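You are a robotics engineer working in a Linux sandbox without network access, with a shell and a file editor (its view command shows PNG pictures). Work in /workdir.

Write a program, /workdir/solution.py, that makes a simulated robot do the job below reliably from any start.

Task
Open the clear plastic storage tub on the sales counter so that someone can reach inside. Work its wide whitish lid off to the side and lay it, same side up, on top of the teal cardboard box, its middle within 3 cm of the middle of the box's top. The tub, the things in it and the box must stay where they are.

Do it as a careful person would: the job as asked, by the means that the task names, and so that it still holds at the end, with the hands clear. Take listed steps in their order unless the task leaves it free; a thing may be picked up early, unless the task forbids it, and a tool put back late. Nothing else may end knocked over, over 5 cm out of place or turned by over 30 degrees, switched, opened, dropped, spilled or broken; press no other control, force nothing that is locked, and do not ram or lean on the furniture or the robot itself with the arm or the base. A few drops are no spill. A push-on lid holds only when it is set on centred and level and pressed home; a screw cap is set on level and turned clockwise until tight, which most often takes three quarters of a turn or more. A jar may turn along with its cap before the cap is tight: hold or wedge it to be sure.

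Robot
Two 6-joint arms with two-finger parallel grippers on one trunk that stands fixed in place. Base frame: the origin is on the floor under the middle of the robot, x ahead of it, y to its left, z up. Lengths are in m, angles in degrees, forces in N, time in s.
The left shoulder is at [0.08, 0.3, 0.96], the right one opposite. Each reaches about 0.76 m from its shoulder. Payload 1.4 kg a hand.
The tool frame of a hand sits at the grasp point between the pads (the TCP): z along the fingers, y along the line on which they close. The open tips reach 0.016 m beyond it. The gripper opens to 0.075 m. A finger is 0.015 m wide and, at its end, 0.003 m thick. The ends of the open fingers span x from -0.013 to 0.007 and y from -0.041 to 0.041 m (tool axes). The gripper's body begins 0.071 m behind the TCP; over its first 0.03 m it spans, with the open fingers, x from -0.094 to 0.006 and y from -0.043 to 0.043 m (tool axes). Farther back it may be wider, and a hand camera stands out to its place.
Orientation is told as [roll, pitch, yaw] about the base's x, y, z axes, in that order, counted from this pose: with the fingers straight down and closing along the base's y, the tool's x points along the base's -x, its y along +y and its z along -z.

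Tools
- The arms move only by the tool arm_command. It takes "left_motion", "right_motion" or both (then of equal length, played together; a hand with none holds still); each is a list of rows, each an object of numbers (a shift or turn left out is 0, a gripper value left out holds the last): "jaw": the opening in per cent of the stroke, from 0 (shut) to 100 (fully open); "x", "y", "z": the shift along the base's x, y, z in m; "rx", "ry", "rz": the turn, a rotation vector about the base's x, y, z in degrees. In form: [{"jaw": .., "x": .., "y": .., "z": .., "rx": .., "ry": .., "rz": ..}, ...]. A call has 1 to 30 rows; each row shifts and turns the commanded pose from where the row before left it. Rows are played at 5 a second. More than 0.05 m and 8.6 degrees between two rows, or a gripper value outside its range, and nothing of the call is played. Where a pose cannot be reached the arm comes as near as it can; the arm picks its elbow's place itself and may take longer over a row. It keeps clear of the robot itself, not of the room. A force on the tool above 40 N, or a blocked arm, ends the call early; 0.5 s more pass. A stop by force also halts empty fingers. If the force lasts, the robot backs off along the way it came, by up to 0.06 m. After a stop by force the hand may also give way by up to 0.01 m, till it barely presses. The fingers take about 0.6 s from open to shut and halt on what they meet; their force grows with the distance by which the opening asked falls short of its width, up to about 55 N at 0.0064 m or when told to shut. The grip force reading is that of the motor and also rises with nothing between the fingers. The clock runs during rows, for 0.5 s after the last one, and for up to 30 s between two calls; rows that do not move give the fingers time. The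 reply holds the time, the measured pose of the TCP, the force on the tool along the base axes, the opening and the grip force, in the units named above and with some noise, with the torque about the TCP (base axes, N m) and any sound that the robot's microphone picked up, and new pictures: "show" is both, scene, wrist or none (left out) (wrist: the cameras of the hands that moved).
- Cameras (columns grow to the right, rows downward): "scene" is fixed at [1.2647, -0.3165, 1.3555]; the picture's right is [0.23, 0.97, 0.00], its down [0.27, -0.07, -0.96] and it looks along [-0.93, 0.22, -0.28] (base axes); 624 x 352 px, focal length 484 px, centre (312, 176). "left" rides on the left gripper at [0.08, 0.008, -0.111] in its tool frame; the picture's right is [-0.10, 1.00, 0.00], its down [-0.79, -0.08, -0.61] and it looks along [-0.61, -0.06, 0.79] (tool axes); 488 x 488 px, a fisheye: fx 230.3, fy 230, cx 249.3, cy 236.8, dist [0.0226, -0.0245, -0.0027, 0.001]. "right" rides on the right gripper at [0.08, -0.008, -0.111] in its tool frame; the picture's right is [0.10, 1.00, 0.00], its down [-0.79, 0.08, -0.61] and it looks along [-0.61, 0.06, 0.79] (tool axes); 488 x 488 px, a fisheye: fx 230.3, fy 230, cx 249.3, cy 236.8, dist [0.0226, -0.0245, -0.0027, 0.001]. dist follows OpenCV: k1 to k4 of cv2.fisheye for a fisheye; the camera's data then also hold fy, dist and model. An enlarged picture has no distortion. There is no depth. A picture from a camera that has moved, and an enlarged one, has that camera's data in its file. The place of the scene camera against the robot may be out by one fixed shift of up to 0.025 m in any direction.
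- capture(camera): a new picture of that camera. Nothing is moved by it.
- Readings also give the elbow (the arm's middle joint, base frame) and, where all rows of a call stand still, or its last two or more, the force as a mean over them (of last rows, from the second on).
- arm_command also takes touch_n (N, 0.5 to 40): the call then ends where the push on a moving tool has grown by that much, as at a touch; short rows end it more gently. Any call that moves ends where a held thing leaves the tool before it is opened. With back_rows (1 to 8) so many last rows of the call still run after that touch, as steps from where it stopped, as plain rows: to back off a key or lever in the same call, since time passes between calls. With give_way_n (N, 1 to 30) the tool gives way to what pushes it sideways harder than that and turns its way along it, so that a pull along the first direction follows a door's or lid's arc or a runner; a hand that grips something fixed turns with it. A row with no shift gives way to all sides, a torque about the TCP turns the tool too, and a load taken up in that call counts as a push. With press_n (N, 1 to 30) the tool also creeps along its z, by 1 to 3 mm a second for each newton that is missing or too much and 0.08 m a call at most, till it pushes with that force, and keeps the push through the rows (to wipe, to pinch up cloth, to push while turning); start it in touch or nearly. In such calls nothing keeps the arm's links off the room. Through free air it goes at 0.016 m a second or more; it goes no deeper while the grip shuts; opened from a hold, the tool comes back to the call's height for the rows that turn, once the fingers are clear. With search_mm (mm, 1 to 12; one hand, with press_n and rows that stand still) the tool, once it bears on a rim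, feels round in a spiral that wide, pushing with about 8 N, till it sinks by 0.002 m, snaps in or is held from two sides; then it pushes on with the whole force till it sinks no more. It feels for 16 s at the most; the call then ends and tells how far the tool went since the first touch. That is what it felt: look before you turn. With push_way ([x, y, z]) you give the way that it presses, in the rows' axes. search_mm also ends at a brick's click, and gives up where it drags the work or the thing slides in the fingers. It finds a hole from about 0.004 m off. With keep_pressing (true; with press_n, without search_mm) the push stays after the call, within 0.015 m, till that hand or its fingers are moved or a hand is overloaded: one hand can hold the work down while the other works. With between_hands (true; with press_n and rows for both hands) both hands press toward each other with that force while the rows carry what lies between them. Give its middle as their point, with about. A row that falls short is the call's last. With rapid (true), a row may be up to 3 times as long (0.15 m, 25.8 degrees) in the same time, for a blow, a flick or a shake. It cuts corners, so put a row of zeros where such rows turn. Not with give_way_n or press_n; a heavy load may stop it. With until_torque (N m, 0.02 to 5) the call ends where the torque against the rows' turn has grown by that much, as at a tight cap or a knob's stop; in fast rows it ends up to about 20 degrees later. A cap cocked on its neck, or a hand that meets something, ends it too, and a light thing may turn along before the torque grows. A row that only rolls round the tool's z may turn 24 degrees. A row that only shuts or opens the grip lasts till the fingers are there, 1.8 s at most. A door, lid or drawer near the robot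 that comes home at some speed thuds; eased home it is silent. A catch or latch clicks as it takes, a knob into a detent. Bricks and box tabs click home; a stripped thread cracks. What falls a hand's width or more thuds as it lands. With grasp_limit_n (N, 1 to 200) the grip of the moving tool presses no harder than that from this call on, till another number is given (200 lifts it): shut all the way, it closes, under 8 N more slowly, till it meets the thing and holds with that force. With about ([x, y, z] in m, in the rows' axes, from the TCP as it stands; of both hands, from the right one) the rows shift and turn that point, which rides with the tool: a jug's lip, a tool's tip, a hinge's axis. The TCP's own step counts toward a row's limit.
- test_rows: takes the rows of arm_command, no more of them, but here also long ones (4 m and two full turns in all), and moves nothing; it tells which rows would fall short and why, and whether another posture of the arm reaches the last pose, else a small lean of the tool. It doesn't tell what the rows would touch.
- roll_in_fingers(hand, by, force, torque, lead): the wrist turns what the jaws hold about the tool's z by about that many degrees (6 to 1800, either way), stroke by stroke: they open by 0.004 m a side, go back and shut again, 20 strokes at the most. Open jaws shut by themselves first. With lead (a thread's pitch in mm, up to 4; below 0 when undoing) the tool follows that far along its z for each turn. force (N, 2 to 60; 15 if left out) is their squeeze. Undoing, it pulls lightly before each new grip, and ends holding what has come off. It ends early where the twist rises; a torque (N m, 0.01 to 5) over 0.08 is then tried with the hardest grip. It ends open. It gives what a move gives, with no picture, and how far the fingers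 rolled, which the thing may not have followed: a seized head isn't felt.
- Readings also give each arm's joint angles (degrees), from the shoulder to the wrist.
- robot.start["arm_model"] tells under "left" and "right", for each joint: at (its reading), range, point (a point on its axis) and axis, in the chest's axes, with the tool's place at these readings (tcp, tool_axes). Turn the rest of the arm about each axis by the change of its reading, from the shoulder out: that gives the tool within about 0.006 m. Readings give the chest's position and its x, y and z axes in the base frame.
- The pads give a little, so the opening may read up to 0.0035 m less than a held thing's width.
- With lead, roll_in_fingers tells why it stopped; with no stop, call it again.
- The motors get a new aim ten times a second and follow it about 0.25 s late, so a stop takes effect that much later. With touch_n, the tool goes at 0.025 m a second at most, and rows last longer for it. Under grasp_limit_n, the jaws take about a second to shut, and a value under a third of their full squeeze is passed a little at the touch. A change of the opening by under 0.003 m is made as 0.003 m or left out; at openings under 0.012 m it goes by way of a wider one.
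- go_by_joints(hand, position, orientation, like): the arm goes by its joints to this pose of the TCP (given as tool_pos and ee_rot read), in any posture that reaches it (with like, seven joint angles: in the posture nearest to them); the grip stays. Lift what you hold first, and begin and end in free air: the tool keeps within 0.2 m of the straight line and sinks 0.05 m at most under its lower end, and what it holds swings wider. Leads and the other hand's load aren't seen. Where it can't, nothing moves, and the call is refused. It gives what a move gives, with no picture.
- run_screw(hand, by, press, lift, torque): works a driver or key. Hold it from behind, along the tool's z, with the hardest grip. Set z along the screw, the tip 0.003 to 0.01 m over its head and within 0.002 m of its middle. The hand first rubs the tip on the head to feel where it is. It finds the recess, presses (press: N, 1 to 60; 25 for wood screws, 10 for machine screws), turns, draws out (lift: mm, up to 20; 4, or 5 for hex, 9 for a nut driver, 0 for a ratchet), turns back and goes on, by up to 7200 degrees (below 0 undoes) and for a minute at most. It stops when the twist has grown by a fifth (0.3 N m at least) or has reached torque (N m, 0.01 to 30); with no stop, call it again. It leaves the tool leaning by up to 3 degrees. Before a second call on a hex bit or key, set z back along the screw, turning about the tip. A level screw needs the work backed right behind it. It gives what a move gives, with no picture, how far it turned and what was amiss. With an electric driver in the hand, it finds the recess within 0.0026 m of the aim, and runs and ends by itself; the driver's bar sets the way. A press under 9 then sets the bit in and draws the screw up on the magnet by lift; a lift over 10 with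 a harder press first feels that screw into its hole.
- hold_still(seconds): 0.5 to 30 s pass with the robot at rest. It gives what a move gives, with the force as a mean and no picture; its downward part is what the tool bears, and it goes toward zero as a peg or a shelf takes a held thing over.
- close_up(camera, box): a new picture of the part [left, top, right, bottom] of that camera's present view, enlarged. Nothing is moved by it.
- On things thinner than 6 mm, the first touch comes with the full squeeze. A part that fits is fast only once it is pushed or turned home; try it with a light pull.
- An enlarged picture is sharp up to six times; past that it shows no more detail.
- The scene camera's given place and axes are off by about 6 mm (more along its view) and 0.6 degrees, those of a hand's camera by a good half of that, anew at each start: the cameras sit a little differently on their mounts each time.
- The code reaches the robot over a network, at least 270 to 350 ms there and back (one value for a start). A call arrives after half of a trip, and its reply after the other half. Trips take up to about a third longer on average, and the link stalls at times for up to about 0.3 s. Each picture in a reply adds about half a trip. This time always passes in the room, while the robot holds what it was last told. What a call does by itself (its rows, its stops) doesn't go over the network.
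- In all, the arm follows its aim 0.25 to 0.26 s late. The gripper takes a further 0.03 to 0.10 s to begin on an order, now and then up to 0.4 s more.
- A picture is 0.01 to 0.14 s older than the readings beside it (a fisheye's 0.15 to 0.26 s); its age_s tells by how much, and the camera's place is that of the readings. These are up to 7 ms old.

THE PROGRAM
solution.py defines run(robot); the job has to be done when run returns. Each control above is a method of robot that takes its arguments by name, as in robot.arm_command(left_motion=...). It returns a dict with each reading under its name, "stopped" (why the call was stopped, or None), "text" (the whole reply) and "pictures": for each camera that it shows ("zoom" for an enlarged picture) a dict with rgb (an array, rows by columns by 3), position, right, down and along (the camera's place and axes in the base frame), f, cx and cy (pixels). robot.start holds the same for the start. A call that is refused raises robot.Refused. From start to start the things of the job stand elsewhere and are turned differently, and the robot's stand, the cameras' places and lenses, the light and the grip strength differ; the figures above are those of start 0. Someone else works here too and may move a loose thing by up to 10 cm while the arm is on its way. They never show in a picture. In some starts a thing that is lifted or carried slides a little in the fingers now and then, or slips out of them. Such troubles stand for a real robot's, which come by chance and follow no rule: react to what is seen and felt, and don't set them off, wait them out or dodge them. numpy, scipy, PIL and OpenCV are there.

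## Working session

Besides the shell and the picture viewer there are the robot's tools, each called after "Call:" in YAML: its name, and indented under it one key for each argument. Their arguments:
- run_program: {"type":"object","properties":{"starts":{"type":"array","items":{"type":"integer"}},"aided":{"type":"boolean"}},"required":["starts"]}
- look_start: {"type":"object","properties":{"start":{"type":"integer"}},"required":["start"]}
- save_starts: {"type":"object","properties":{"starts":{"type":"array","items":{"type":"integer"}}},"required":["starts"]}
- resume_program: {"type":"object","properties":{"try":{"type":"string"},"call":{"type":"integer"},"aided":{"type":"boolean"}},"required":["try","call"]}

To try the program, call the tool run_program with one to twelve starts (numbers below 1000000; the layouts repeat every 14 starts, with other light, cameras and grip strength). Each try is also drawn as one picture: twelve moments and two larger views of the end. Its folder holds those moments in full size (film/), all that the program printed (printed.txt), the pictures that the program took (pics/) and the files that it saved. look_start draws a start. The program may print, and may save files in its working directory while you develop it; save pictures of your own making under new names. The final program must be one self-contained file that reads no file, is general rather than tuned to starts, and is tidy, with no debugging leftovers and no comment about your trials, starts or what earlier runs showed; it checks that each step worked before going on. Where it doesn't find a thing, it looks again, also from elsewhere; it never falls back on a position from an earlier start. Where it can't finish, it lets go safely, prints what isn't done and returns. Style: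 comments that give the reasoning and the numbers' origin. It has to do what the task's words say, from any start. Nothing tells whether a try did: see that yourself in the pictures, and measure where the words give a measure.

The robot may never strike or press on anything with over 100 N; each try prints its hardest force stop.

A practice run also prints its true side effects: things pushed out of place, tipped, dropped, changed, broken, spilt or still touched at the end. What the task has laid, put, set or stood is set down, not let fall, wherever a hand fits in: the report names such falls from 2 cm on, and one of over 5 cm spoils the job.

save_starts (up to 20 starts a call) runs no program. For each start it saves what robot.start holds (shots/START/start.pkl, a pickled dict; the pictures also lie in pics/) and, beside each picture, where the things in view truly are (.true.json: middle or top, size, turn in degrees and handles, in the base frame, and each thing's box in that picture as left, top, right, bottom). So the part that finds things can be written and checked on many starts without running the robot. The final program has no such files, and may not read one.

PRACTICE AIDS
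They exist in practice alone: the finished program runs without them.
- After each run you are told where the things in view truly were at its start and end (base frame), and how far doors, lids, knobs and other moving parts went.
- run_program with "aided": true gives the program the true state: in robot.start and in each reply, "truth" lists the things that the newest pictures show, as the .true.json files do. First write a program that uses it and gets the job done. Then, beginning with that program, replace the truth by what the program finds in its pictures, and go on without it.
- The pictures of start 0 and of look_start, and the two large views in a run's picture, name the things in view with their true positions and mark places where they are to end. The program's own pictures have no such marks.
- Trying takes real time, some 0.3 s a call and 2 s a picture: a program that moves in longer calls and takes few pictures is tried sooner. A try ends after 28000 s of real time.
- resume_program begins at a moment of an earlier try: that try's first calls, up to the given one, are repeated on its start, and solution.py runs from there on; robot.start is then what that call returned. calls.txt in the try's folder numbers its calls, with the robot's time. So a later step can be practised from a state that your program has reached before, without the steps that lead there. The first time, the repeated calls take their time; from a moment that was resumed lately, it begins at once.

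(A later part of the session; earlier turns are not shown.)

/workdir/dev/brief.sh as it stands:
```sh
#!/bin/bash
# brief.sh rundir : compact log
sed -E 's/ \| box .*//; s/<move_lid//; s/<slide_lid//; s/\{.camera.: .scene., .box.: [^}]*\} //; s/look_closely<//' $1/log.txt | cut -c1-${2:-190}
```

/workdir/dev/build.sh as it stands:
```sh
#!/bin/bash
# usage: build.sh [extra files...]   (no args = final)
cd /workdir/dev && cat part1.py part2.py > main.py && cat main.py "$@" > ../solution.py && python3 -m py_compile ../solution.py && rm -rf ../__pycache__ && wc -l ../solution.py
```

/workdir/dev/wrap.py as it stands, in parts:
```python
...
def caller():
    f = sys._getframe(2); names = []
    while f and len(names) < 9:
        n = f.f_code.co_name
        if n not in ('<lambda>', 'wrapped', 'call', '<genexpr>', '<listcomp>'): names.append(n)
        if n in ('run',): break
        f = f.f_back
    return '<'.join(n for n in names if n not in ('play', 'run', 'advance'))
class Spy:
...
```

Call:
run_program:
  starts: [4200,4201,4202,4203,4204,4205,4206,4207,4208,4209,4210,4211]

```text
start 4200: the program ran to its end; ended at 113 s after 66 calls; force stops 0; side effects: none; picture: runs/025_start4200/film.png
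truly, at the start (base frame, m): storage tub lid middle [0.55, 0.15, 1.035], turned -90.0 degrees; quiz game box middle [0.584, -0.079, 0.975], turned 30.0 degrees; clear storage tub middle [0.55, 0.15, 0.975], turned -90.0 degrees; calculator middle [0.56, 0.41, 0.93], turned -85.0 degrees; bandana middle [0.481, -0.691, 0.92], its own corners [[0.336, -0.544, 0.921], [0.333, -0.825, 0.921], [0.617, -0.833, 0.921], [0.62, -0.551, 0.921]], 100% lying open; till cash drawer middle [0.345, 0.7, 0.956], slid to 0.0 (shut 0.0, open 0.3)
truly, at the end (base frame, m): storage tub lid middle [0.578, -0.086, 1.035], turned -90.0 degrees; quiz game box middle [0.584, -0.079, 0.975], turned 30.0 degrees; wooden block middle [0.533, 0.188, 0.979], turned -92.0 degrees; calculator middle [0.56, 0.41, 0.93], turned -85.0 degrees; wooden block middle [0.531, 0.157, 0.979], turned -92.0 degrees; desk sign middle [0.592, 0.167, 0.988], turned -95.0 degrees; bandana middle [0.481, -0.691, 0.92], its own corners [[0.336, -0.544, 0.921], [0.333, -0.825, 0.921], [0.617, -0.833, 0.921], [0.62, -0.551, 0.921]], 100% lying open; clear storage tub middle [0.55, 0.15, 0.975], turned -90.0 degrees
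truly, parts that move: till cash drawer slides from 0 (shut) to 300 (open) mm: 0 at the start, 0 to 0 on the way, 0 at the end; till void key slides from 0 (shut) to 2 (open) mm: -0 at the start, -0 to -0 on the way, -0 at the end; till cash key slides from 0 (shut) to 2 (open) mm: -0 at the start, -0 to -0 on the way, -0 at the end; till five key slides from 0 (shut) to 2 (open) mm: -0 at the start, -0 to -0 on the way, -0 at the end; till one key slides from 0 (shut) to 2 (open) mm: -0 at the start, -0 to -0 on the way, -0 at the end
Done: the lid lies on the box, 10 mm from its middle.

start 4201: the program ran to its end; ended at 106 s after 65 calls; force stops 0; side effects: none; picture: runs/025_start4201/film.png
truly, at the start (base frame, m): storage tub lid middle [0.55, 0.15, 1.035], turned -90.0 degrees; quiz game box middle [0.571, -0.126, 0.975], turned -142.0 degrees; calculator middle [0.355, 0.41, 0.93], turned -85.0 degrees; clear storage tub middle [0.55, 0.15, 0.975], turned -90.0 degrees; bandana middle [0.481, -0.691, 0.92], its own corners [[0.336, -0.544, 0.921], [0.333, -0.825, 0.921], [0.617, -0.833, 0.921], [0.62, -0.551, 0.921]], 100% lying open; till cash drawer middle [0.345, 0.7, 0.956], slid to 0.0 (shut 0.0, open 0.3)
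truly, at the end (base frame, m): storage tub lid middle [0.569, -0.121, 1.035], turned -95.0 degrees; quiz game box middle [0.571, -0.126, 0.975], turned -142.0 degrees; calculator middle [0.355, 0.41, 0.93], turned -85.0 degrees; wooden block middle [0.533, 0.188, 0.979], turned -92.0 degrees; wooden block middle [0.531, 0.157, 0.979], turned -92.0 degrees; desk sign middle [0.592, 0.167, 0.988], turned -95.0 degrees; clear storage tub middle [0.55, 0.15, 0.975], turned -90.0 degrees; bandana middle [0.481, -0.691, 0.92], its own corners [[0.336, -0.544, 0.921], [0.333, -0.825, 0.921], [0.617, -0.833, 0.921], [0.62, -0.551, 0.921]], 100% lying open
truly, parts that move: till cash drawer slides from 0 (shut) to 300 (open) mm: 0 at the start, 0 to 0 on the way, 0 at the end; till cash key slides from 0 (shut) to 2 (open) mm: -0 at the start, -0 to -0 on the way, -0 at the end; till void key slides from 0 (shut) to 2 (open) mm: -0 at the start, -0 to -0 on the way, -0 at the end
Done: the lid lies on the box, 6 mm from its middle.

start 4202: the program ran to its end; ended at 136 s after 75 calls; force stops 0; side effects: none; picture: runs/025_start4202/film.png
truly, at the start (base frame, m): storage tub lid middle [0.6, 0.15, 1.035], turned -90.0 degrees; quiz game box middle [0.626, -0.285, 0.975], turned 99.0 degrees; calculator middle [0.527, 0.41, 0.93], turned -85.0 degrees; till void key middle [0.416, 0.581, 1.096], slid to -0.0 (shut 0.0, open 0.002); clear storage tub middle [0.6, 0.15, 0.975], turned -90.0 degrees; bandana middle [0.531, -0.691, 0.92], its own corners [[0.386, -0.544, 0.921], [0.383, -0.825, 0.921], [0.667, -0.833, 0.921], [0.67, -0.551, 0.921]], 100% lying open; till cash drawer middle [0.395, 0.7, 0.956], slid to 0.0 (shut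 0.0, open 0.3)
truly, at the end (base frame, m): storage tub lid middle [0.628, -0.287, 1.035], turned -65.0 degrees; quiz game box middle [0.626, -0.285, 0.975], turned 99.0 degrees; calculator middle [0.527, 0.41, 0.93], turned -85.0 degrees; wooden block middle [0.581, 0.157, 0.979], turned -92.0 degrees; bandana middle [0.531, -0.691, 0.92], its own corners [[0.386, -0.544, 0.921], [0.383, -0.825, 0.921], [0.667, -0.833, 0.921], [0.67, -0.551, 0.921]], 100% lying open
truly, parts that move: till void key slides from 0 (shut) to 2 (open) mm: -0 at the start, -0 to -0 on the way, -0 at the end; till cash drawer slides from 0 (shut) to 300 (open) mm: 0 at the start, 0 to 0 on the way, 0 at the end
Done: the lid lies on the box, 4 mm from its middle.

start 4203: the program ran to its end; ended at 110 s after 64 calls; force stops 0; side effects: none; picture: runs/025_start4203/film.png
truly, at the start (base frame, m): storage tub lid middle [0.55, 0.15, 1.035], turned -90.0 degrees; quiz game box middle [0.556, -0.137, 0.975], turned 93.0 degrees; calculator middle [0.49, 0.41, 0.93], turned -85.0 degrees; clear storage tub middle [0.55, 0.15, 0.975], turned -90.0 degrees; bandana middle [0.481, -0.691, 0.92], its own corners [[0.336, -0.544, 0.921], [0.333, -0.825, 0.921], [0.617, -0.833, 0.921], [0.62, -0.551, 0.921]], 100% lying open; till cash drawer middle [0.345, 0.7, 0.956], slid to 0.0 (shut 0.0, open 0.3)
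truly, at the end (base frame, m): storage tub lid middle [0.549, -0.139, 1.035], turned -75.0 degrees; quiz game box middle [0.556, -0.137, 0.975], turned 93.0 degrees; calculator middle [0.49, 0.41, 0.93], turned -85.0 degrees; wooden block middle [0.533, 0.188, 0.979], turned -92.0 degrees; wooden block middle [0.531, 0.157, 0.979], turned -92.0 degrees; desk sign middle [0.592, 0.167, 0.988], turned -95.0 degrees; bandana middle [0.481, -0.691, 0.92], its own corners [[0.336, -0.544, 0.921], [0.333, -0.825, 0.921], [0.617, -0.833, 0.921], [0.62, -0.551, 0.921]], 100% lying open; card stack middle [0.55, 0.17, 0.945], turned -90.0 degrees; clear storage tub middle [0.55, 0.15, 0.975], turned -90.0 degrees
truly, parts that move: till cash drawer slides from 0 (shut) to 300 (open) mm: 0 at the start, 0 to 0 on the way, 0 at the end
Done: the lid lies on the box, 7 mm from its middle.

start 4204: the program ran to its end; ended at 235 s after 149 calls; force stops 0; side effects: clear tub lid on the floor; clear tub was pushed out of place; picture: runs/025_start4204/film.png
truly, at the start (base frame, m): storage tub lid middle [0.6, 0.15, 1.035], turned -90.0 degrees; quiz game box middle [0.597, -0.272, 0.975], turned -139.0 degrees; calculator middle [0.5, 0.38, 0.93], turned -85.0 degrees; till void key middle [0.416, 0.581, 1.096], slid to -0.0 (shut 0.0, open 0.002); clear storage tub middle [0.6, 0.15, 0.975], turned -90.0 degrees; bandana middle [0.531, -0.691, 0.92], its own corners [[0.386, -0.544, 0.921], [0.383, -0.825, 0.921], [0.667, -0.833, 0.921], [0.67, -0.551, 0.921]], 100% lying open; till cash drawer middle [0.395, 0.7, 0.956], slid to 0.0 (shut 0.0, open 0.3)
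truly, at the end (base frame, m): storage tub lid middle [0.187, 0.173, 0.046], turned -132.0 degrees; quiz game box middle [0.597, -0.272, 0.975], turned -139.0 degrees; wooden block middle [0.439, 0.175, 0.979], turned -101.0 degrees; calculator middle [0.5, 0.38, 0.93], turned -85.0 degrees; wooden block middle [0.433, 0.145, 0.979], turned -101.0 degrees; desk sign middle [0.494, 0.144, 0.988], turned -104.0 degrees; card stack middle [0.453, 0.155, 0.945], turned -99.0 degrees; bandana middle [0.531, -0.691, 0.92], its own corners [[0.386, -0.544, 0.921], [0.383, -0.825, 0.921], [0.667, -0.833, 0.921], [0.67, -0.551, 0.921]], 100% lying open; clear storage tub middle [0.45, 0.135, 0.975], turned -99.0 degrees; note block middle [0.439, 0.071, 0.949], turned -99.0 degrees
truly, parts that move: till void key slides from 0 (shut) to 2 (open) mm: -0 at the start, -0 to -0 on the way, -0 at the end; till cash drawer slides from 0 (shut) to 300 (open) mm: 0 at the start, 0 to 0 on the way, 0 at the end
Looking again, as the lid does not follow the fingertips.
Looking again, as the lid is no longer where it was.
Looking again, as the lid does not follow the fingertips.
Looking again, as the lid is no longer where it was.
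Looking again, as the left fingers find no lid.
Looking again, as the left fingers find no lid.
Looking again, as the left fingers find no lid.
Looking again, as the left fingers find no lid.
Not done: the lid does not lie on the middle of the box. The hands hold nothing.

start 4205: the program ran to its end; ended at 116 s after 69 calls; force stops 0; side effects: none; picture: runs/025_start4205/film.png
truly, at the start (base frame, m): storage tub lid middle [0.6, 0.2, 1.035], turned -90.0 degrees; quiz game box middle [0.603, -0.039, 0.975], turned -165.0 degrees; calculator middle [0.539, 0.46, 0.93], turned -85.0 degrees; clear storage tub middle [0.6, 0.2, 0.975], turned -90.0 degrees; bandana middle [0.531, -0.641, 0.92], its own corners [[0.386, -0.494, 0.921], [0.383, -0.775, 0.921], [0.667, -0.783, 0.921], [0.67, -0.501, 0.921]], 100% lying open
truly, at the end (base frame, m): storage tub lid middle [0.603, -0.039, 1.035], turned -96.0 degrees; quiz game box middle [0.603, -0.039, 0.975], turned -165.0 degrees; wooden block middle [0.583, 0.238, 0.979], turned -92.0 degrees; calculator middle [0.539, 0.46, 0.93], turned -85.0 degrees; wooden block middle [0.581, 0.207, 0.979], turned -92.0 degrees; bandana middle [0.531, -0.641, 0.92], its own corners [[0.386, -0.494, 0.921], [0.383, -0.775, 0.921], [0.667, -0.783, 0.921], [0.67, -0.501, 0.921]], 100% lying open; desk sign middle [0.642, 0.217, 0.988], turned -95.0 degrees; clear storage tub middle [0.6, 0.2, 0.975], turned -90.0 degrees; card stack middle [0.6, 0.22, 0.945], turned -90.0 degrees
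Done: the lid lies on the box, 1 mm from its middle.

start 4206: the program ran to its end; ended at 114 s after 66 calls; force stops 0; side effects: none; picture: runs/025_start4206/film.png
truly, at the start (base frame, m): storage tub lid middle [0.55, 0.25, 1.035], turned -90.0 degrees; quiz game box middle [0.609, -0.239, 0.975], turned 34.0 degrees; calculator middle [0.45, 0.439, 0.93], turned -85.0 degrees; clear storage tub middle [0.55, 0.25, 0.975], turned -90.0 degrees; bandana middle [0.481, -0.591, 0.92], its own corners [[0.336, -0.444, 0.921], [0.333, -0.725, 0.921], [0.617, -0.733, 0.921], [0.62, -0.451, 0.921]], 100% lying open
truly, at the end (base frame, m): storage tub lid middle [0.61, -0.239, 1.035], turned -100.0 degrees; quiz game box middle [0.609, -0.239, 0.975], turned 34.0 degrees; wooden block middle [0.533, 0.288, 0.979], turned -92.0 degrees; wooden block middle [0.531, 0.257, 0.979], turned -92.0 degrees; calculator middle [0.45, 0.439, 0.93], turned -85.0 degrees; bandana middle [0.481, -0.591, 0.92], its own corners [[0.336, -0.444, 0.921], [0.333, -0.725, 0.921], [0.617, -0.733, 0.921], [0.62, -0.451, 0.921]], 100% lying open; desk sign middle [0.592, 0.267, 0.988], turned -95.0 degrees; clear storage tub middle [0.55, 0.25, 0.975], turned -90.0 degrees; card stack middle [0.55, 0.27, 0.945], turned -90.0 degrees; note block middle [0.55, 0.185, 0.949], turned -90.0 degrees
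Done: the lid lies on the box, 1 mm from its middle.

start 4207: the program ran to its end; ended at 120 s after 67 calls; force stops 0; side effects: none; picture: runs/025_start4207/film.png
truly, at the start (base frame, m): storage tub lid middle [0.6, 0.15, 1.035], turned -90.0 degrees; quiz game box middle [0.517, -0.097, 0.975], turned 114.0 degrees; calculator middle [0.457, 0.41, 0.93], turned -85.0 degrees; till cash key middle [0.347, 0.581, 1.074], slid to -0.0 (shut 0.0, open 0.002); till void key middle [0.416, 0.581, 1.096], slid to -0.0 (shut 0.0, open 0.002); clear storage tub middle [0.6, 0.15, 0.975], turned -90.0 degrees; bandana middle [0.531, -0.691, 0.92], its own corners [[0.386, -0.544, 0.921], [0.383, -0.825, 0.921], [0.667, -0.833, 0.921], [0.67, -0.551, 0.921]], 100% lying open; till cash drawer middle [0.395, 0.7, 0.956], slid to 0.0 (shut 0.0, open 0.3)
truly, at the end (base frame, m): storage tub lid middle [0.511, -0.091, 1.035], turned -105.0 degrees; quiz game box middle [0.517, -0.097, 0.975], turned 114.0 degrees; calculator middle [0.457, 0.41, 0.93], turned -85.0 degrees; wooden block middle [0.583, 0.188, 0.979], turned -92.0 degrees; wooden block middle [0.581, 0.157, 0.979], turned -92.0 degrees; desk sign middle [0.642, 0.167, 0.988], turned -95.0 degrees; bandana middle [0.531, -0.691, 0.92], its own corners [[0.386, -0.544, 0.921], [0.383, -0.825, 0.921], [0.667, -0.833, 0.921], [0.67, -0.551, 0.921]], 100% lying open; clear storage tub middle [0.6, 0.15, 0.975], turned -90.0 degrees
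truly, parts that move: till cash key slides from 0 (shut) to 2 (open) mm: -0 at the start, -0 to -0 on the way, -0 at the end; till void key slides from 0 (shut) to 2 (open) mm: -0 at the start, -0 to -0 on the way, -0 at the end; till cash drawer slides from 0 (shut) to 300 (open) mm: 0 at the start, 0 to 0 on the way, 0 at the end
Done: the lid lies on the box, 8 mm from its middle.

start 4208: the program ran to its end; ended at 114 s after 65 calls; force stops 0; side effects: none; picture: runs/025_start4208/film.png
truly, at the start (base frame, m): storage tub lid middle [0.55, 0.15, 1.035], turned -90.0 degrees; quiz game box middle [0.567, -0.215, 0.975], turned -56.0 degrees; calculator middle [0.385, 0.41, 0.93], turned -85.0 degrees; clear storage tub middle [0.55, 0.15, 0.975], turned -90.0 degrees; bandana middle [0.481, -0.691, 0.92], its own corners [[0.336, -0.544, 0.921], [0.333, -0.825, 0.921], [0.617, -0.833, 0.921], [0.62, -0.551, 0.921]], 100% lying open; till cash drawer middle [0.345, 0.7, 0.956], slid to 0.0 (shut 0.0, open 0.3)
truly, at the end (base frame, m): storage tub lid middle [0.56, -0.224, 1.035], turned -99.0 degrees; quiz game box middle [0.567, -0.215, 0.975], turned -56.0 degrees; calculator middle [0.385, 0.41, 0.93], turned -85.0 degrees; wooden block middle [0.533, 0.188, 0.979], turned -92.0 degrees; wooden block middle [0.531, 0.157, 0.979], turned -92.0 degrees; desk sign middle [0.592, 0.167, 0.988], turned -95.0 degrees; bandana middle [0.481, -0.691, 0.92], its own corners [[0.336, -0.544, 0.921], [0.333, -0.825, 0.921], [0.617, -0.833, 0.921], [0.62, -0.551, 0.921]], 100% lying open; clear storage tub middle [0.55, 0.15, 0.975], turned -90.0 degrees
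truly, parts that move: till cash drawer slides from 0 (shut) to 300 (open) mm: 0 at the start, 0 to 0 on the way, 0 at the end
Done: the lid lies on the box, 14 mm from its middle.

start 4209: the program ran to its end; ended at 110 s after 66 calls; force stops 0; side effects: none; picture: runs/025_start4209/film.png
truly, at the start (base frame, m): storage tub lid middle [0.55, 0.15, 1.035], turned -90.0 degrees; quiz game box middle [0.537, -0.113, 0.975], turned 43.0 degrees; calculator middle [0.45, 0.366, 0.93], turned -85.0 degrees; clear storage tub middle [0.55, 0.15, 0.975], turned -90.0 degrees; bandana middle [0.481, -0.691, 0.92], its own corners [[0.336, -0.544, 0.921], [0.333, -0.825, 0.921], [0.617, -0.833, 0.921], [0.62, -0.551, 0.921]], 100% lying open; till cash drawer middle [0.345, 0.7, 0.956], slid to 0.0 (shut 0.0, open 0.3)
truly, at the end (base frame, m): storage tub lid middle [0.54, -0.112, 1.035], turned -91.0 degrees; quiz game box middle [0.537, -0.113, 0.975], turned 43.0 degrees; calculator middle [0.45, 0.366, 0.93], turned -85.0 degrees; wooden block middle [0.533, 0.188, 0.979], turned -92.0 degrees; wooden block middle [0.531, 0.157, 0.979], turned -92.0 degrees; desk sign middle [0.592, 0.167, 0.988], turned -95.0 degrees; bandana middle [0.481, -0.691, 0.92], its own corners [[0.336, -0.544, 0.921], [0.333, -0.825, 0.921], [0.617, -0.833, 0.921], [0.62, -0.551, 0.921]], 100% lying open; card stack middle [0.55, 0.17, 0.945], turned -90.0 degrees; clear storage tub middle [0.55, 0.15, 0.975], turned -90.0 degrees
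truly, parts that move: till cash drawer slides from 0 (shut) to 300 (open) mm: 0 at the start, 0 to 0 on the way, 0 at the end; till void key slides from 0 (shut) to 2 (open) mm: -0 at the start, -0 to -0 on the way, -0 at the end; till cash key slides from 0 (shut) to 2 (open) mm: -0 at the start, -0 to -0 on the way, -0 at the end; till five key slides from 0 (shut) to 2 (open) mm: -0 at the start, -0 to -0 on the way, -0 at the end; till one key slides from 0 (shut) to 2 (open) mm: -0 at the start, -0 to -0 on the way, -0 at the end
Done: the lid lies on the box, 3 mm from its middle.

start 4210: the program ran to its end; ended at 114 s after 64 calls; force stops 0; side effects: none; picture: runs/025_start4210/film.png
truly, at the start (base frame, m): storage tub lid middle [0.55, 0.15, 1.035], turned -90.0 degrees; quiz game box middle [0.569, -0.18, 0.975], turned 51.0 degrees; calculator middle [0.377, 0.41, 0.93], turned -85.0 degrees; clear storage tub middle [0.55, 0.15, 0.975], turned -90.0 degrees; bandana middle [0.481, -0.691, 0.92], its own corners [[0.336, -0.544, 0.921], [0.333, -0.825, 0.921], [0.617, -0.833, 0.921], [0.62, -0.551, 0.921]], 100% lying open; till cash drawer middle [0.345, 0.7, 0.956], slid to 0.0 (shut 0.0, open 0.3)
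truly, at the end (base frame, m): storage tub lid middle [0.568, -0.178, 1.035], turned -95.0 degrees; quiz game box middle [0.569, -0.18, 0.975], turned 51.0 degrees; calculator middle [0.377, 0.41, 0.93], turned -85.0 degrees; wooden block middle [0.533, 0.188, 0.979], turned -92.0 degrees; wooden block middle [0.531, 0.157, 0.979], turned -92.0 degrees; desk sign middle [0.592, 0.167, 0.988], turned -95.0 degrees; card stack middle [0.55, 0.17, 0.945], turned -90.0 degrees; clear storage tub middle [0.55, 0.15, 0.975], turned -90.0 degrees; bandana middle [0.481, -0.691, 0.92], its own corners [[0.336, -0.544, 0.921], [0.333, -0.825, 0.921], [0.617, -0.833, 0.921], [0.62, -0.551, 0.921]], 100% lying open
truly, parts that move: till cash drawer slides from 0 (shut) to 300 (open) mm: 0 at the start, 0 to 0 on the way, 0 at the end; till void key slides from 0 (shut) to 2 (open) mm: -0 at the start, -0 to -0 on the way, -0 at the end; till cash key slides from 0 (shut) to 2 (open) mm: -0 at the start, -0 to -0 on the way, -0 at the end; till five key slides from 0 (shut) to 2 (open) mm: -0 at the start, -0 to -0 on the way, -0 at the end; till one key slides from 0 (shut) to 2 (open) mm: -0 at the start, -0 to -0 on the way, -0 at the end
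Done: the lid lies on the box, 2 mm from its middle.

start 4211: the program ran to its end; ended at 116 s after 66 calls; force stops 0; side effects: none; picture: runs/025_start4211/film.png
truly, at the start (base frame, m): storage tub lid middle [0.55, 0.15, 1.035], turned -90.0 degrees; quiz game box middle [0.445, -0.103, 0.975], turned -93.0 degrees; calculator middle [0.39, 0.41, 0.93], turned -85.0 degrees; clear storage tub middle [0.55, 0.15, 0.975], turned -90.0 degrees; bandana middle [0.481, -0.691, 0.92], its own corners [[0.336, -0.544, 0.921], [0.333, -0.825, 0.921], [0.617, -0.833, 0.921], [0.62, -0.551, 0.921]], 100% lying open; till cash drawer middle [0.345, 0.7, 0.956], slid to 0.0 (shut 0.0, open 0.3)
truly, at the end (base frame, m): storage tub lid middle [0.442, -0.109, 1.035], turned -69.0 degrees; quiz game box middle [0.445, -0.103, 0.975], turned -93.0 degrees; calculator middle [0.39, 0.41, 0.93], turned -85.0 degrees; wooden block middle [0.533, 0.188, 0.979], turned -92.0 degrees; wooden block middle [0.531, 0.157, 0.979], turned -92.0 degrees; desk sign middle [0.592, 0.167, 0.988], turned -95.0 degrees; card stack middle [0.55, 0.17, 0.945], turned -90.0 degrees; clear storage tub middle [0.55, 0.15, 0.975], turned -90.0 degrees; bandana middle [0.481, -0.691, 0.92], its own corners [[0.336, -0.544, 0.921], [0.333, -0.825, 0.921], [0.617, -0.833, 0.921], [0.62, -0.551, 0.921]], 100% lying open
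truly, parts that move: till cash drawer slides from 0 (shut) to 300 (open) mm: 0 at the start, 0 to 0 on the way, 0 at the end; till cash key slides from 0 (shut) to 2 (open) mm: -0 at the start, -0 to -0 on the way, -0 at the end
Done: the lid lies on the box, 7 mm from its middle.
```

View /workdir/runs/025_start4204/film.png

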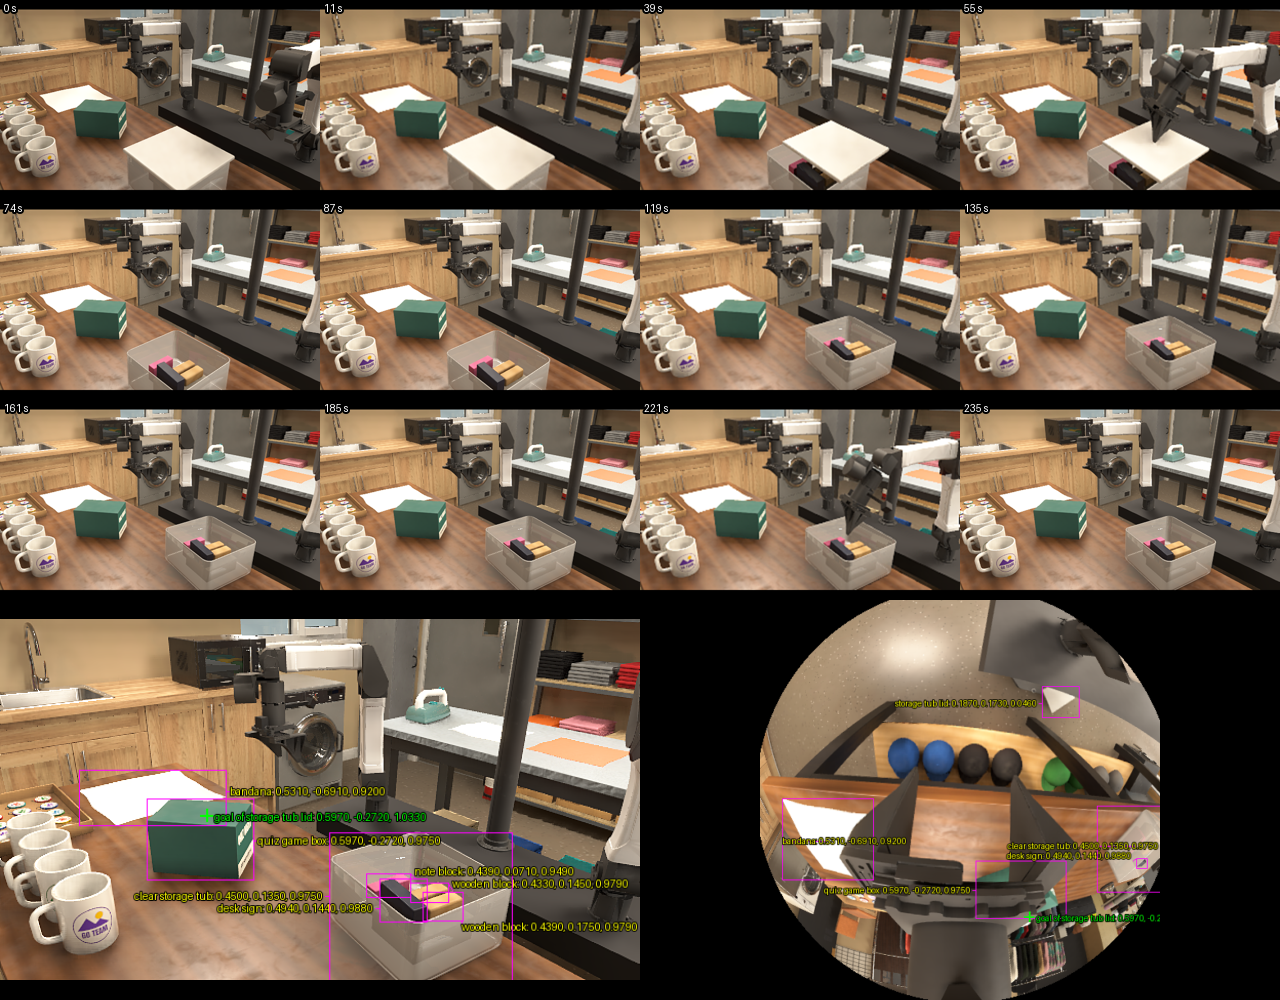

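```bash
cd /workdir; sed -n 1,40p runs/025_start4204/calls.txt | cut -c1-110; ls runs/025_start4204/pics | grep png | head -24 | tr '\n' ' '
```

```text
1 0.2 s capture
2 2.2 s close_up
3 3.8 s capture
4 6.5 s close_up
5 10.8 s arm_command
6 14.2 s arm_command
7 14.4 s capture
8 14.9 s close_up
9 19.5 s arm_command
10 19.8 s close_up
11 22.2 s arm_command
12 23.2 s arm_command
13 24.6 s arm_command
14 25.9 s arm_command
15 28.7 s arm_command
16 29.0 s close_up
17 31.1 s arm_command
18 31.3 s close_up
19 33.9 s arm_command
20 35.2 s arm_command
21 38.8 s arm_command
22 39.1 s close_up
23 40.2 s close_up
24 41.4 s capture
25 45.0 s arm_command
26 45.2 s capture
27 45.6 s close_up
28 49.3 s arm_command
29 49.5 s close_up
30 51.7 s arm_command
31 52.7 s arm_command
32 54.1 s arm_command
33 55.5 s arm_command
34 56.5 s arm_command
35 60.7 s arm_command
36 60.9 s close_up
37 62.5 s arm_command
38 63.9 s arm_command
39 67.3 s arm_command
40 67.5 s close_up
000_left.png 000_right.png 000_scene.png 001_scene.png 002_zoom.png 003_scene.png 004_zoom.png 008_left.png 009_zoom.png 012_zoom.png 019_zoom.png 022_zoom.png 027_zoom.png 028_zoom.png 029_scene.png 031_left.png 032_zoom.png 035_zoom.png 044_zoom.png 049_zoom.png 050_scene.png 051_zoom.png 052_left.png 053_left.png 
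```

```bash
cd /workdir/dev; cp ../solution.py final_v4.py; cp part1.py part1_v4.py; cp part2.py part2_v4.py; sed -i "s/if n not in ('play', 'run', 'advance')/if n not in ('play', 'run', 'advance', 'ask')/" wrap.py; ./build.sh wrap.py
```

```text
1155 ../solution.py
```

Call:
run_program:
  starts: [4204]
  aided: true

```text
start 4204: the program ran to its end; ended at 233 s after 141 calls; force stops 0; side effects: pink notes tipped; desk sign tipped; clear tub lid on the floor; card stack was pushed out of place; dowel was pushed out of place; pink notes was pushed out of place; picture: runs/026_start4204/film.png
truly, at the start (base frame, m): storage tub lid middle [0.6, 0.15, 1.035], turned -90.0 degrees; quiz game box middle [0.597, -0.272, 0.975], turned -139.0 degrees; calculator middle [0.5, 0.38, 0.93], turned -85.0 degrees; till void key middle [0.416, 0.581, 1.096], slid to -0.0 (shut 0.0, open 0.002); clear storage tub middle [0.6, 0.15, 0.975], turned -90.0 degrees; bandana middle [0.531, -0.691, 0.92], its own corners [[0.386, -0.544, 0.921], [0.383, -0.825, 0.921], [0.667, -0.833, 0.921], [0.67, -0.551, 0.921]], 100% lying open; till cash drawer middle [0.395, 0.7, 0.956], slid to 0.0 (shut 0.0, open 0.3)
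truly, at the end (base frame, m): quiz game box middle [0.597, -0.272, 0.975], turned -139.0 degrees; calculator middle [0.5, 0.38, 0.93], turned -85.0 degrees; bandana middle [0.531, -0.691, 0.92], its own corners [[0.386, -0.544, 0.921], [0.383, -0.825, 0.921], [0.667, -0.833, 0.921], [0.67, -0.551, 0.921]], 100% lying open
truly, parts that move: till void key slides from 0 (shut) to 2 (open) mm: -0 at the start, -0 to -0 on the way, -0 at the end; till cash drawer slides from 0 (shut) to 300 (open) mm: 0 at the start, 0 to 0 on the way, 0 at the end
[68] Looking again, as the lid does not follow the fingertips.
[86] Looking again, as the lid is no longer where it was.
[202] Looking again, as the lid does not follow the fingertips.
[202] Looking again, as the lid is not to be seen.
[202] Looking again, as the lid is not to be seen.
[202] Looking again, as the lid is not to be seen.
[202] Looking again, as the lid is not to be seen.
[202] Not done: the lid does not lie on the middle of the box. The hands hold nothing.
```

```bash
cd /workdir; dev/brief.sh runs/026_start4204 220 | grep -E "locate lid|tub \[|PRINT|draw_lid n" | sed -E 's/ +/ /g; s/ from-exp \[[^]]*\]//; s/ \([0-9.]+s\)//; s/ F \[.*//; s/\[624 352\] //; s/ jaw None//' | cut -c1-112 | head -48
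```

```text
[ 0.0] locate lid score 0.97 pos [0.6175 0.1502 1.0501] yaw 0.1 tilt 1.0 err [17.5 0.2 15.1] 0.1
[ 0.0] locate lid score 0.98 pos [0.6187 0.1505 1.0505] yaw 0.1 tilt 1.0 err [18.7 0.5 15.5] 0.1
[ 15.2] locate lid score 0.98 pos [0.6188 0.1506 1.0507] yaw 0.1 tilt 1.0 err [18.8 0.6 15.7] 0.1
[ 15.2] locate lid fish score 0.87 pos [0.6033 0.1296 1.0468] yaw 1.2 tilt 6.0 err [ 3.3 -20.4 11.8] 1.2
[ 20.5] locate lid score 0.97 pos [0.6188 0.1506 1.0507] yaw 0.1 tilt 1.0 err [18.8 0.6 15.7] 0.1
[ 29.9] l shift<draw_lid n10 d[-58. -0. 0.] -> [0.5352, 0.1458, 1.0599] [39.5, -4.1, -104.0]
[ 29.9] locate lid score 0.91 pos [0.5753 0.1556 1.0504] yaw -0.2 tilt 0.9 err [18.3 0.6 15.4] -0.2
[ 32.5] l shift<draw_lid n3 d[-15. -5. 0.] -> [0.5205, 0.142, 1.0597] [39.5, -3.9, -103.6]
[ 32.5] locate lid score 0.93 pos [0.5615 0.1527 1.0504] yaw -0.4 tilt 0.9 err [18.5 0.7 15.4] -0.4
[ 39.9] locate lid score 0.98 pos [0.5551 0.1527 1.0497] yaw 0.0 tilt 1.1 err [18.1 -0.3 14.7] 0.0
[ 39.9] tub [0.5147 0.1425 0.99 ] 0.1 CHANGED
[ 45.9] locate lid score 0.93 pos [0.5556 0.1528 1.0501] yaw -0.2 tilt 1.0 err [18.6 -0.2 15.1] -0.2
[ 45.9] locate lid fish score 0.96 pos [0.5571 0.1516 1.0494] yaw -0.2 tilt 1.1 err [20.1 -1.4 14.4] -0.2
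[ 50.2] locate lid score 0.96 pos [0.5559 0.1533 1.0501] yaw 0.1 tilt 1.1 err [18.9 0.3 15.1] 0.1
[ 61.5] l shift<draw_lid n17 d[-98. -10. 0.] -> [0.4186, 0.1368, 1.0436] [34.3, -5.3, -106.6]
[ 61.5] locate lid score 0.33 pos [0.5244 0.1538 1.0433] yaw 0.5 tilt 0.9 err [335.4 -11.2 961.3] -0.5
[ 68.3] PRINT Looking again, as the lid does not follow the fingertips.
[ 68.3] locate lid score 0.53 pos [0.5688 0.158 1.047 ] yaw 0.3 tilt 1.3 err [378.8 -8. 966. ] -1.7
[ 68.3] locate lid score 0.50 pos [0.5447 0.1586 1.0466] yaw -1.8 tilt 0.6 err [354.7 -7.4 965.6] -3.8
[ 68.3] locate lid score 0.46 pos [0.567 0.1572 1.0464] yaw -0.1 tilt 1.1 err [377. -8.8 965.4] -2.1
[ 68.3] locate lid fish score 0.68 pos [0.6032 0.1642 1.0467] yaw 0.6 tilt 1.1 err [413.2 -1.8 965.7] -1.4
[ 68.3] tub [0.5147 0.1425 0.99 ] 0.1 
[ 81.3] locate lid score 0.84 pos [0.615 0.1469 1.0359] yaw 0.1 tilt 1.0 err [425. -19.1 954.9] -1.9
[ 86.2] PRINT Looking again, as the lid is no longer where it was.
[ 86.2] locate lid score 0.86 pos [0.6159 0.1477 1.0366] yaw 0.1 tilt 0.9 err [425.9 -18.3 955.6] -1.9
[ 86.2] locate lid score 0.85 pos [0.6201 0.1519 1.0419] yaw -0.1 tilt 1.0 err [430.1 -14.1 960.9] -2.1
[ 86.2] locate lid score 0.90 pos [0.6138 0.1455 1.0348] yaw 0.1 tilt 0.9 err [423.8 -20.5 953.8] -1.9
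[ 86.2] tub [0.5147 0.1425 0.99 ] 0.1 
[ 96.3] locate lid score 0.92 pos [0.6118 0.1436 1.033 ] yaw 0.1 tilt 0.9 err [421.8 -22.4 952. ] -1.9
[ 96.3] locate lid fish score 0.92 pos [0.5974 0.1502 1.0264] yaw 2.0 tilt 4.1 err [407.4 -15.8 945.4] -0.0
[ 101.6] locate lid score 0.93 pos [0.6104 0.1426 1.0321] yaw 0.1 tilt 1.0 err [420.4 -23.4 951.1] -1.9
[ 117.1] l shift<draw_lid n27 d[-157. -3. 0.] -> [0.4278, 0.1425, 1.0394] [63.9, -6.9, -104.3]
[ 117.1] locate lid score 0.78 pos [0.4666 0.1321 1.0352] yaw -7.8 tilt 0.9 err [276.6 -33.9 954.2] -9.8
[ 119.6] l shift<draw_lid n3 d[-10. 10. 0.] -> [0.4155, 0.1495, 1.0403] [63.8, -7.0, -105.0]
[ 119.6] locate lid score 0.89 pos [0.4545 0.131 1.0335] yaw -10.2 tilt 1.0 err [264.5 -35. 952.5] -12.2
[ 127.3] locate lid score 0.87 pos [0.4527 0.13 1.0324] yaw -10.2 tilt 1.0 err [262.7 -36. 952.4] -12.2
[ 127.3] tub [0.4667 0.1425 0.99 ] -9.9 CHANGED
[ 134.4] locate lid score 0.90 pos [0.451 0.1285 1.0313] yaw -10.2 tilt 0.9 err [261. -38.5 951.3] -12.2
[ 134.4] locate lid fish score 0.80 pos [0.4507 0.1269 1.0356] yaw -10.2 tilt 1.0 err [260.7 -40.1 955.6] -12.2
[ 139.1] locate lid score 0.88 pos [0.4516 0.1291 1.0318] yaw -10.2 tilt 1.0 err [261.6 -37.9 951.8] -12.2
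[ 139.1] locate lid fish score 0.83 pos [0.4527 0.1291 1.033 ] yaw -10.4 tilt 1.0 err [262.7 -37.9 953. ] -12.4
[ 142.9] locate lid score 0.90 pos [0.4512 0.1286 1.0314] yaw -10.3 tilt 0.9 err [261.2 -38.4 951.4] -12.3
[ 142.9] locate lid fish score 0.87 pos [0.4518 0.1284 1.031 ] yaw -10.1 tilt 1.1 err [261.8 -38.6 951. ] -12.1
[ 149.8] locate lid score 0.87 pos [0.4523 0.1296 1.0322] yaw -10.2 tilt 1.0 err [262.3 -37.4 952.2] -12.2
[ 160.3] l shift<draw_lid n9 d[-43. 22. 0.] -> [0.3815, 0.1487, 1.0355] [62.3, -6.0, -113.9]
[ 160.3] locate lid score 0.86 pos [0.4104 0.1339 1.0326] yaw -19.5 tilt 1.6 err [220.4 -33.1 952.6] -21.5
[ 163.2] l shift<draw_lid n4 d[-1. 19. 0.] -> [0.3786, 0.1621, 1.0374] [62.7, -6.4, -114.8]
[ 163.2] locate lid score 0.84 pos [0.4064 0.1382 1.0322] yaw -21.8 tilt 1.1 err [216.4 -28.8 952.2] -23.8
```

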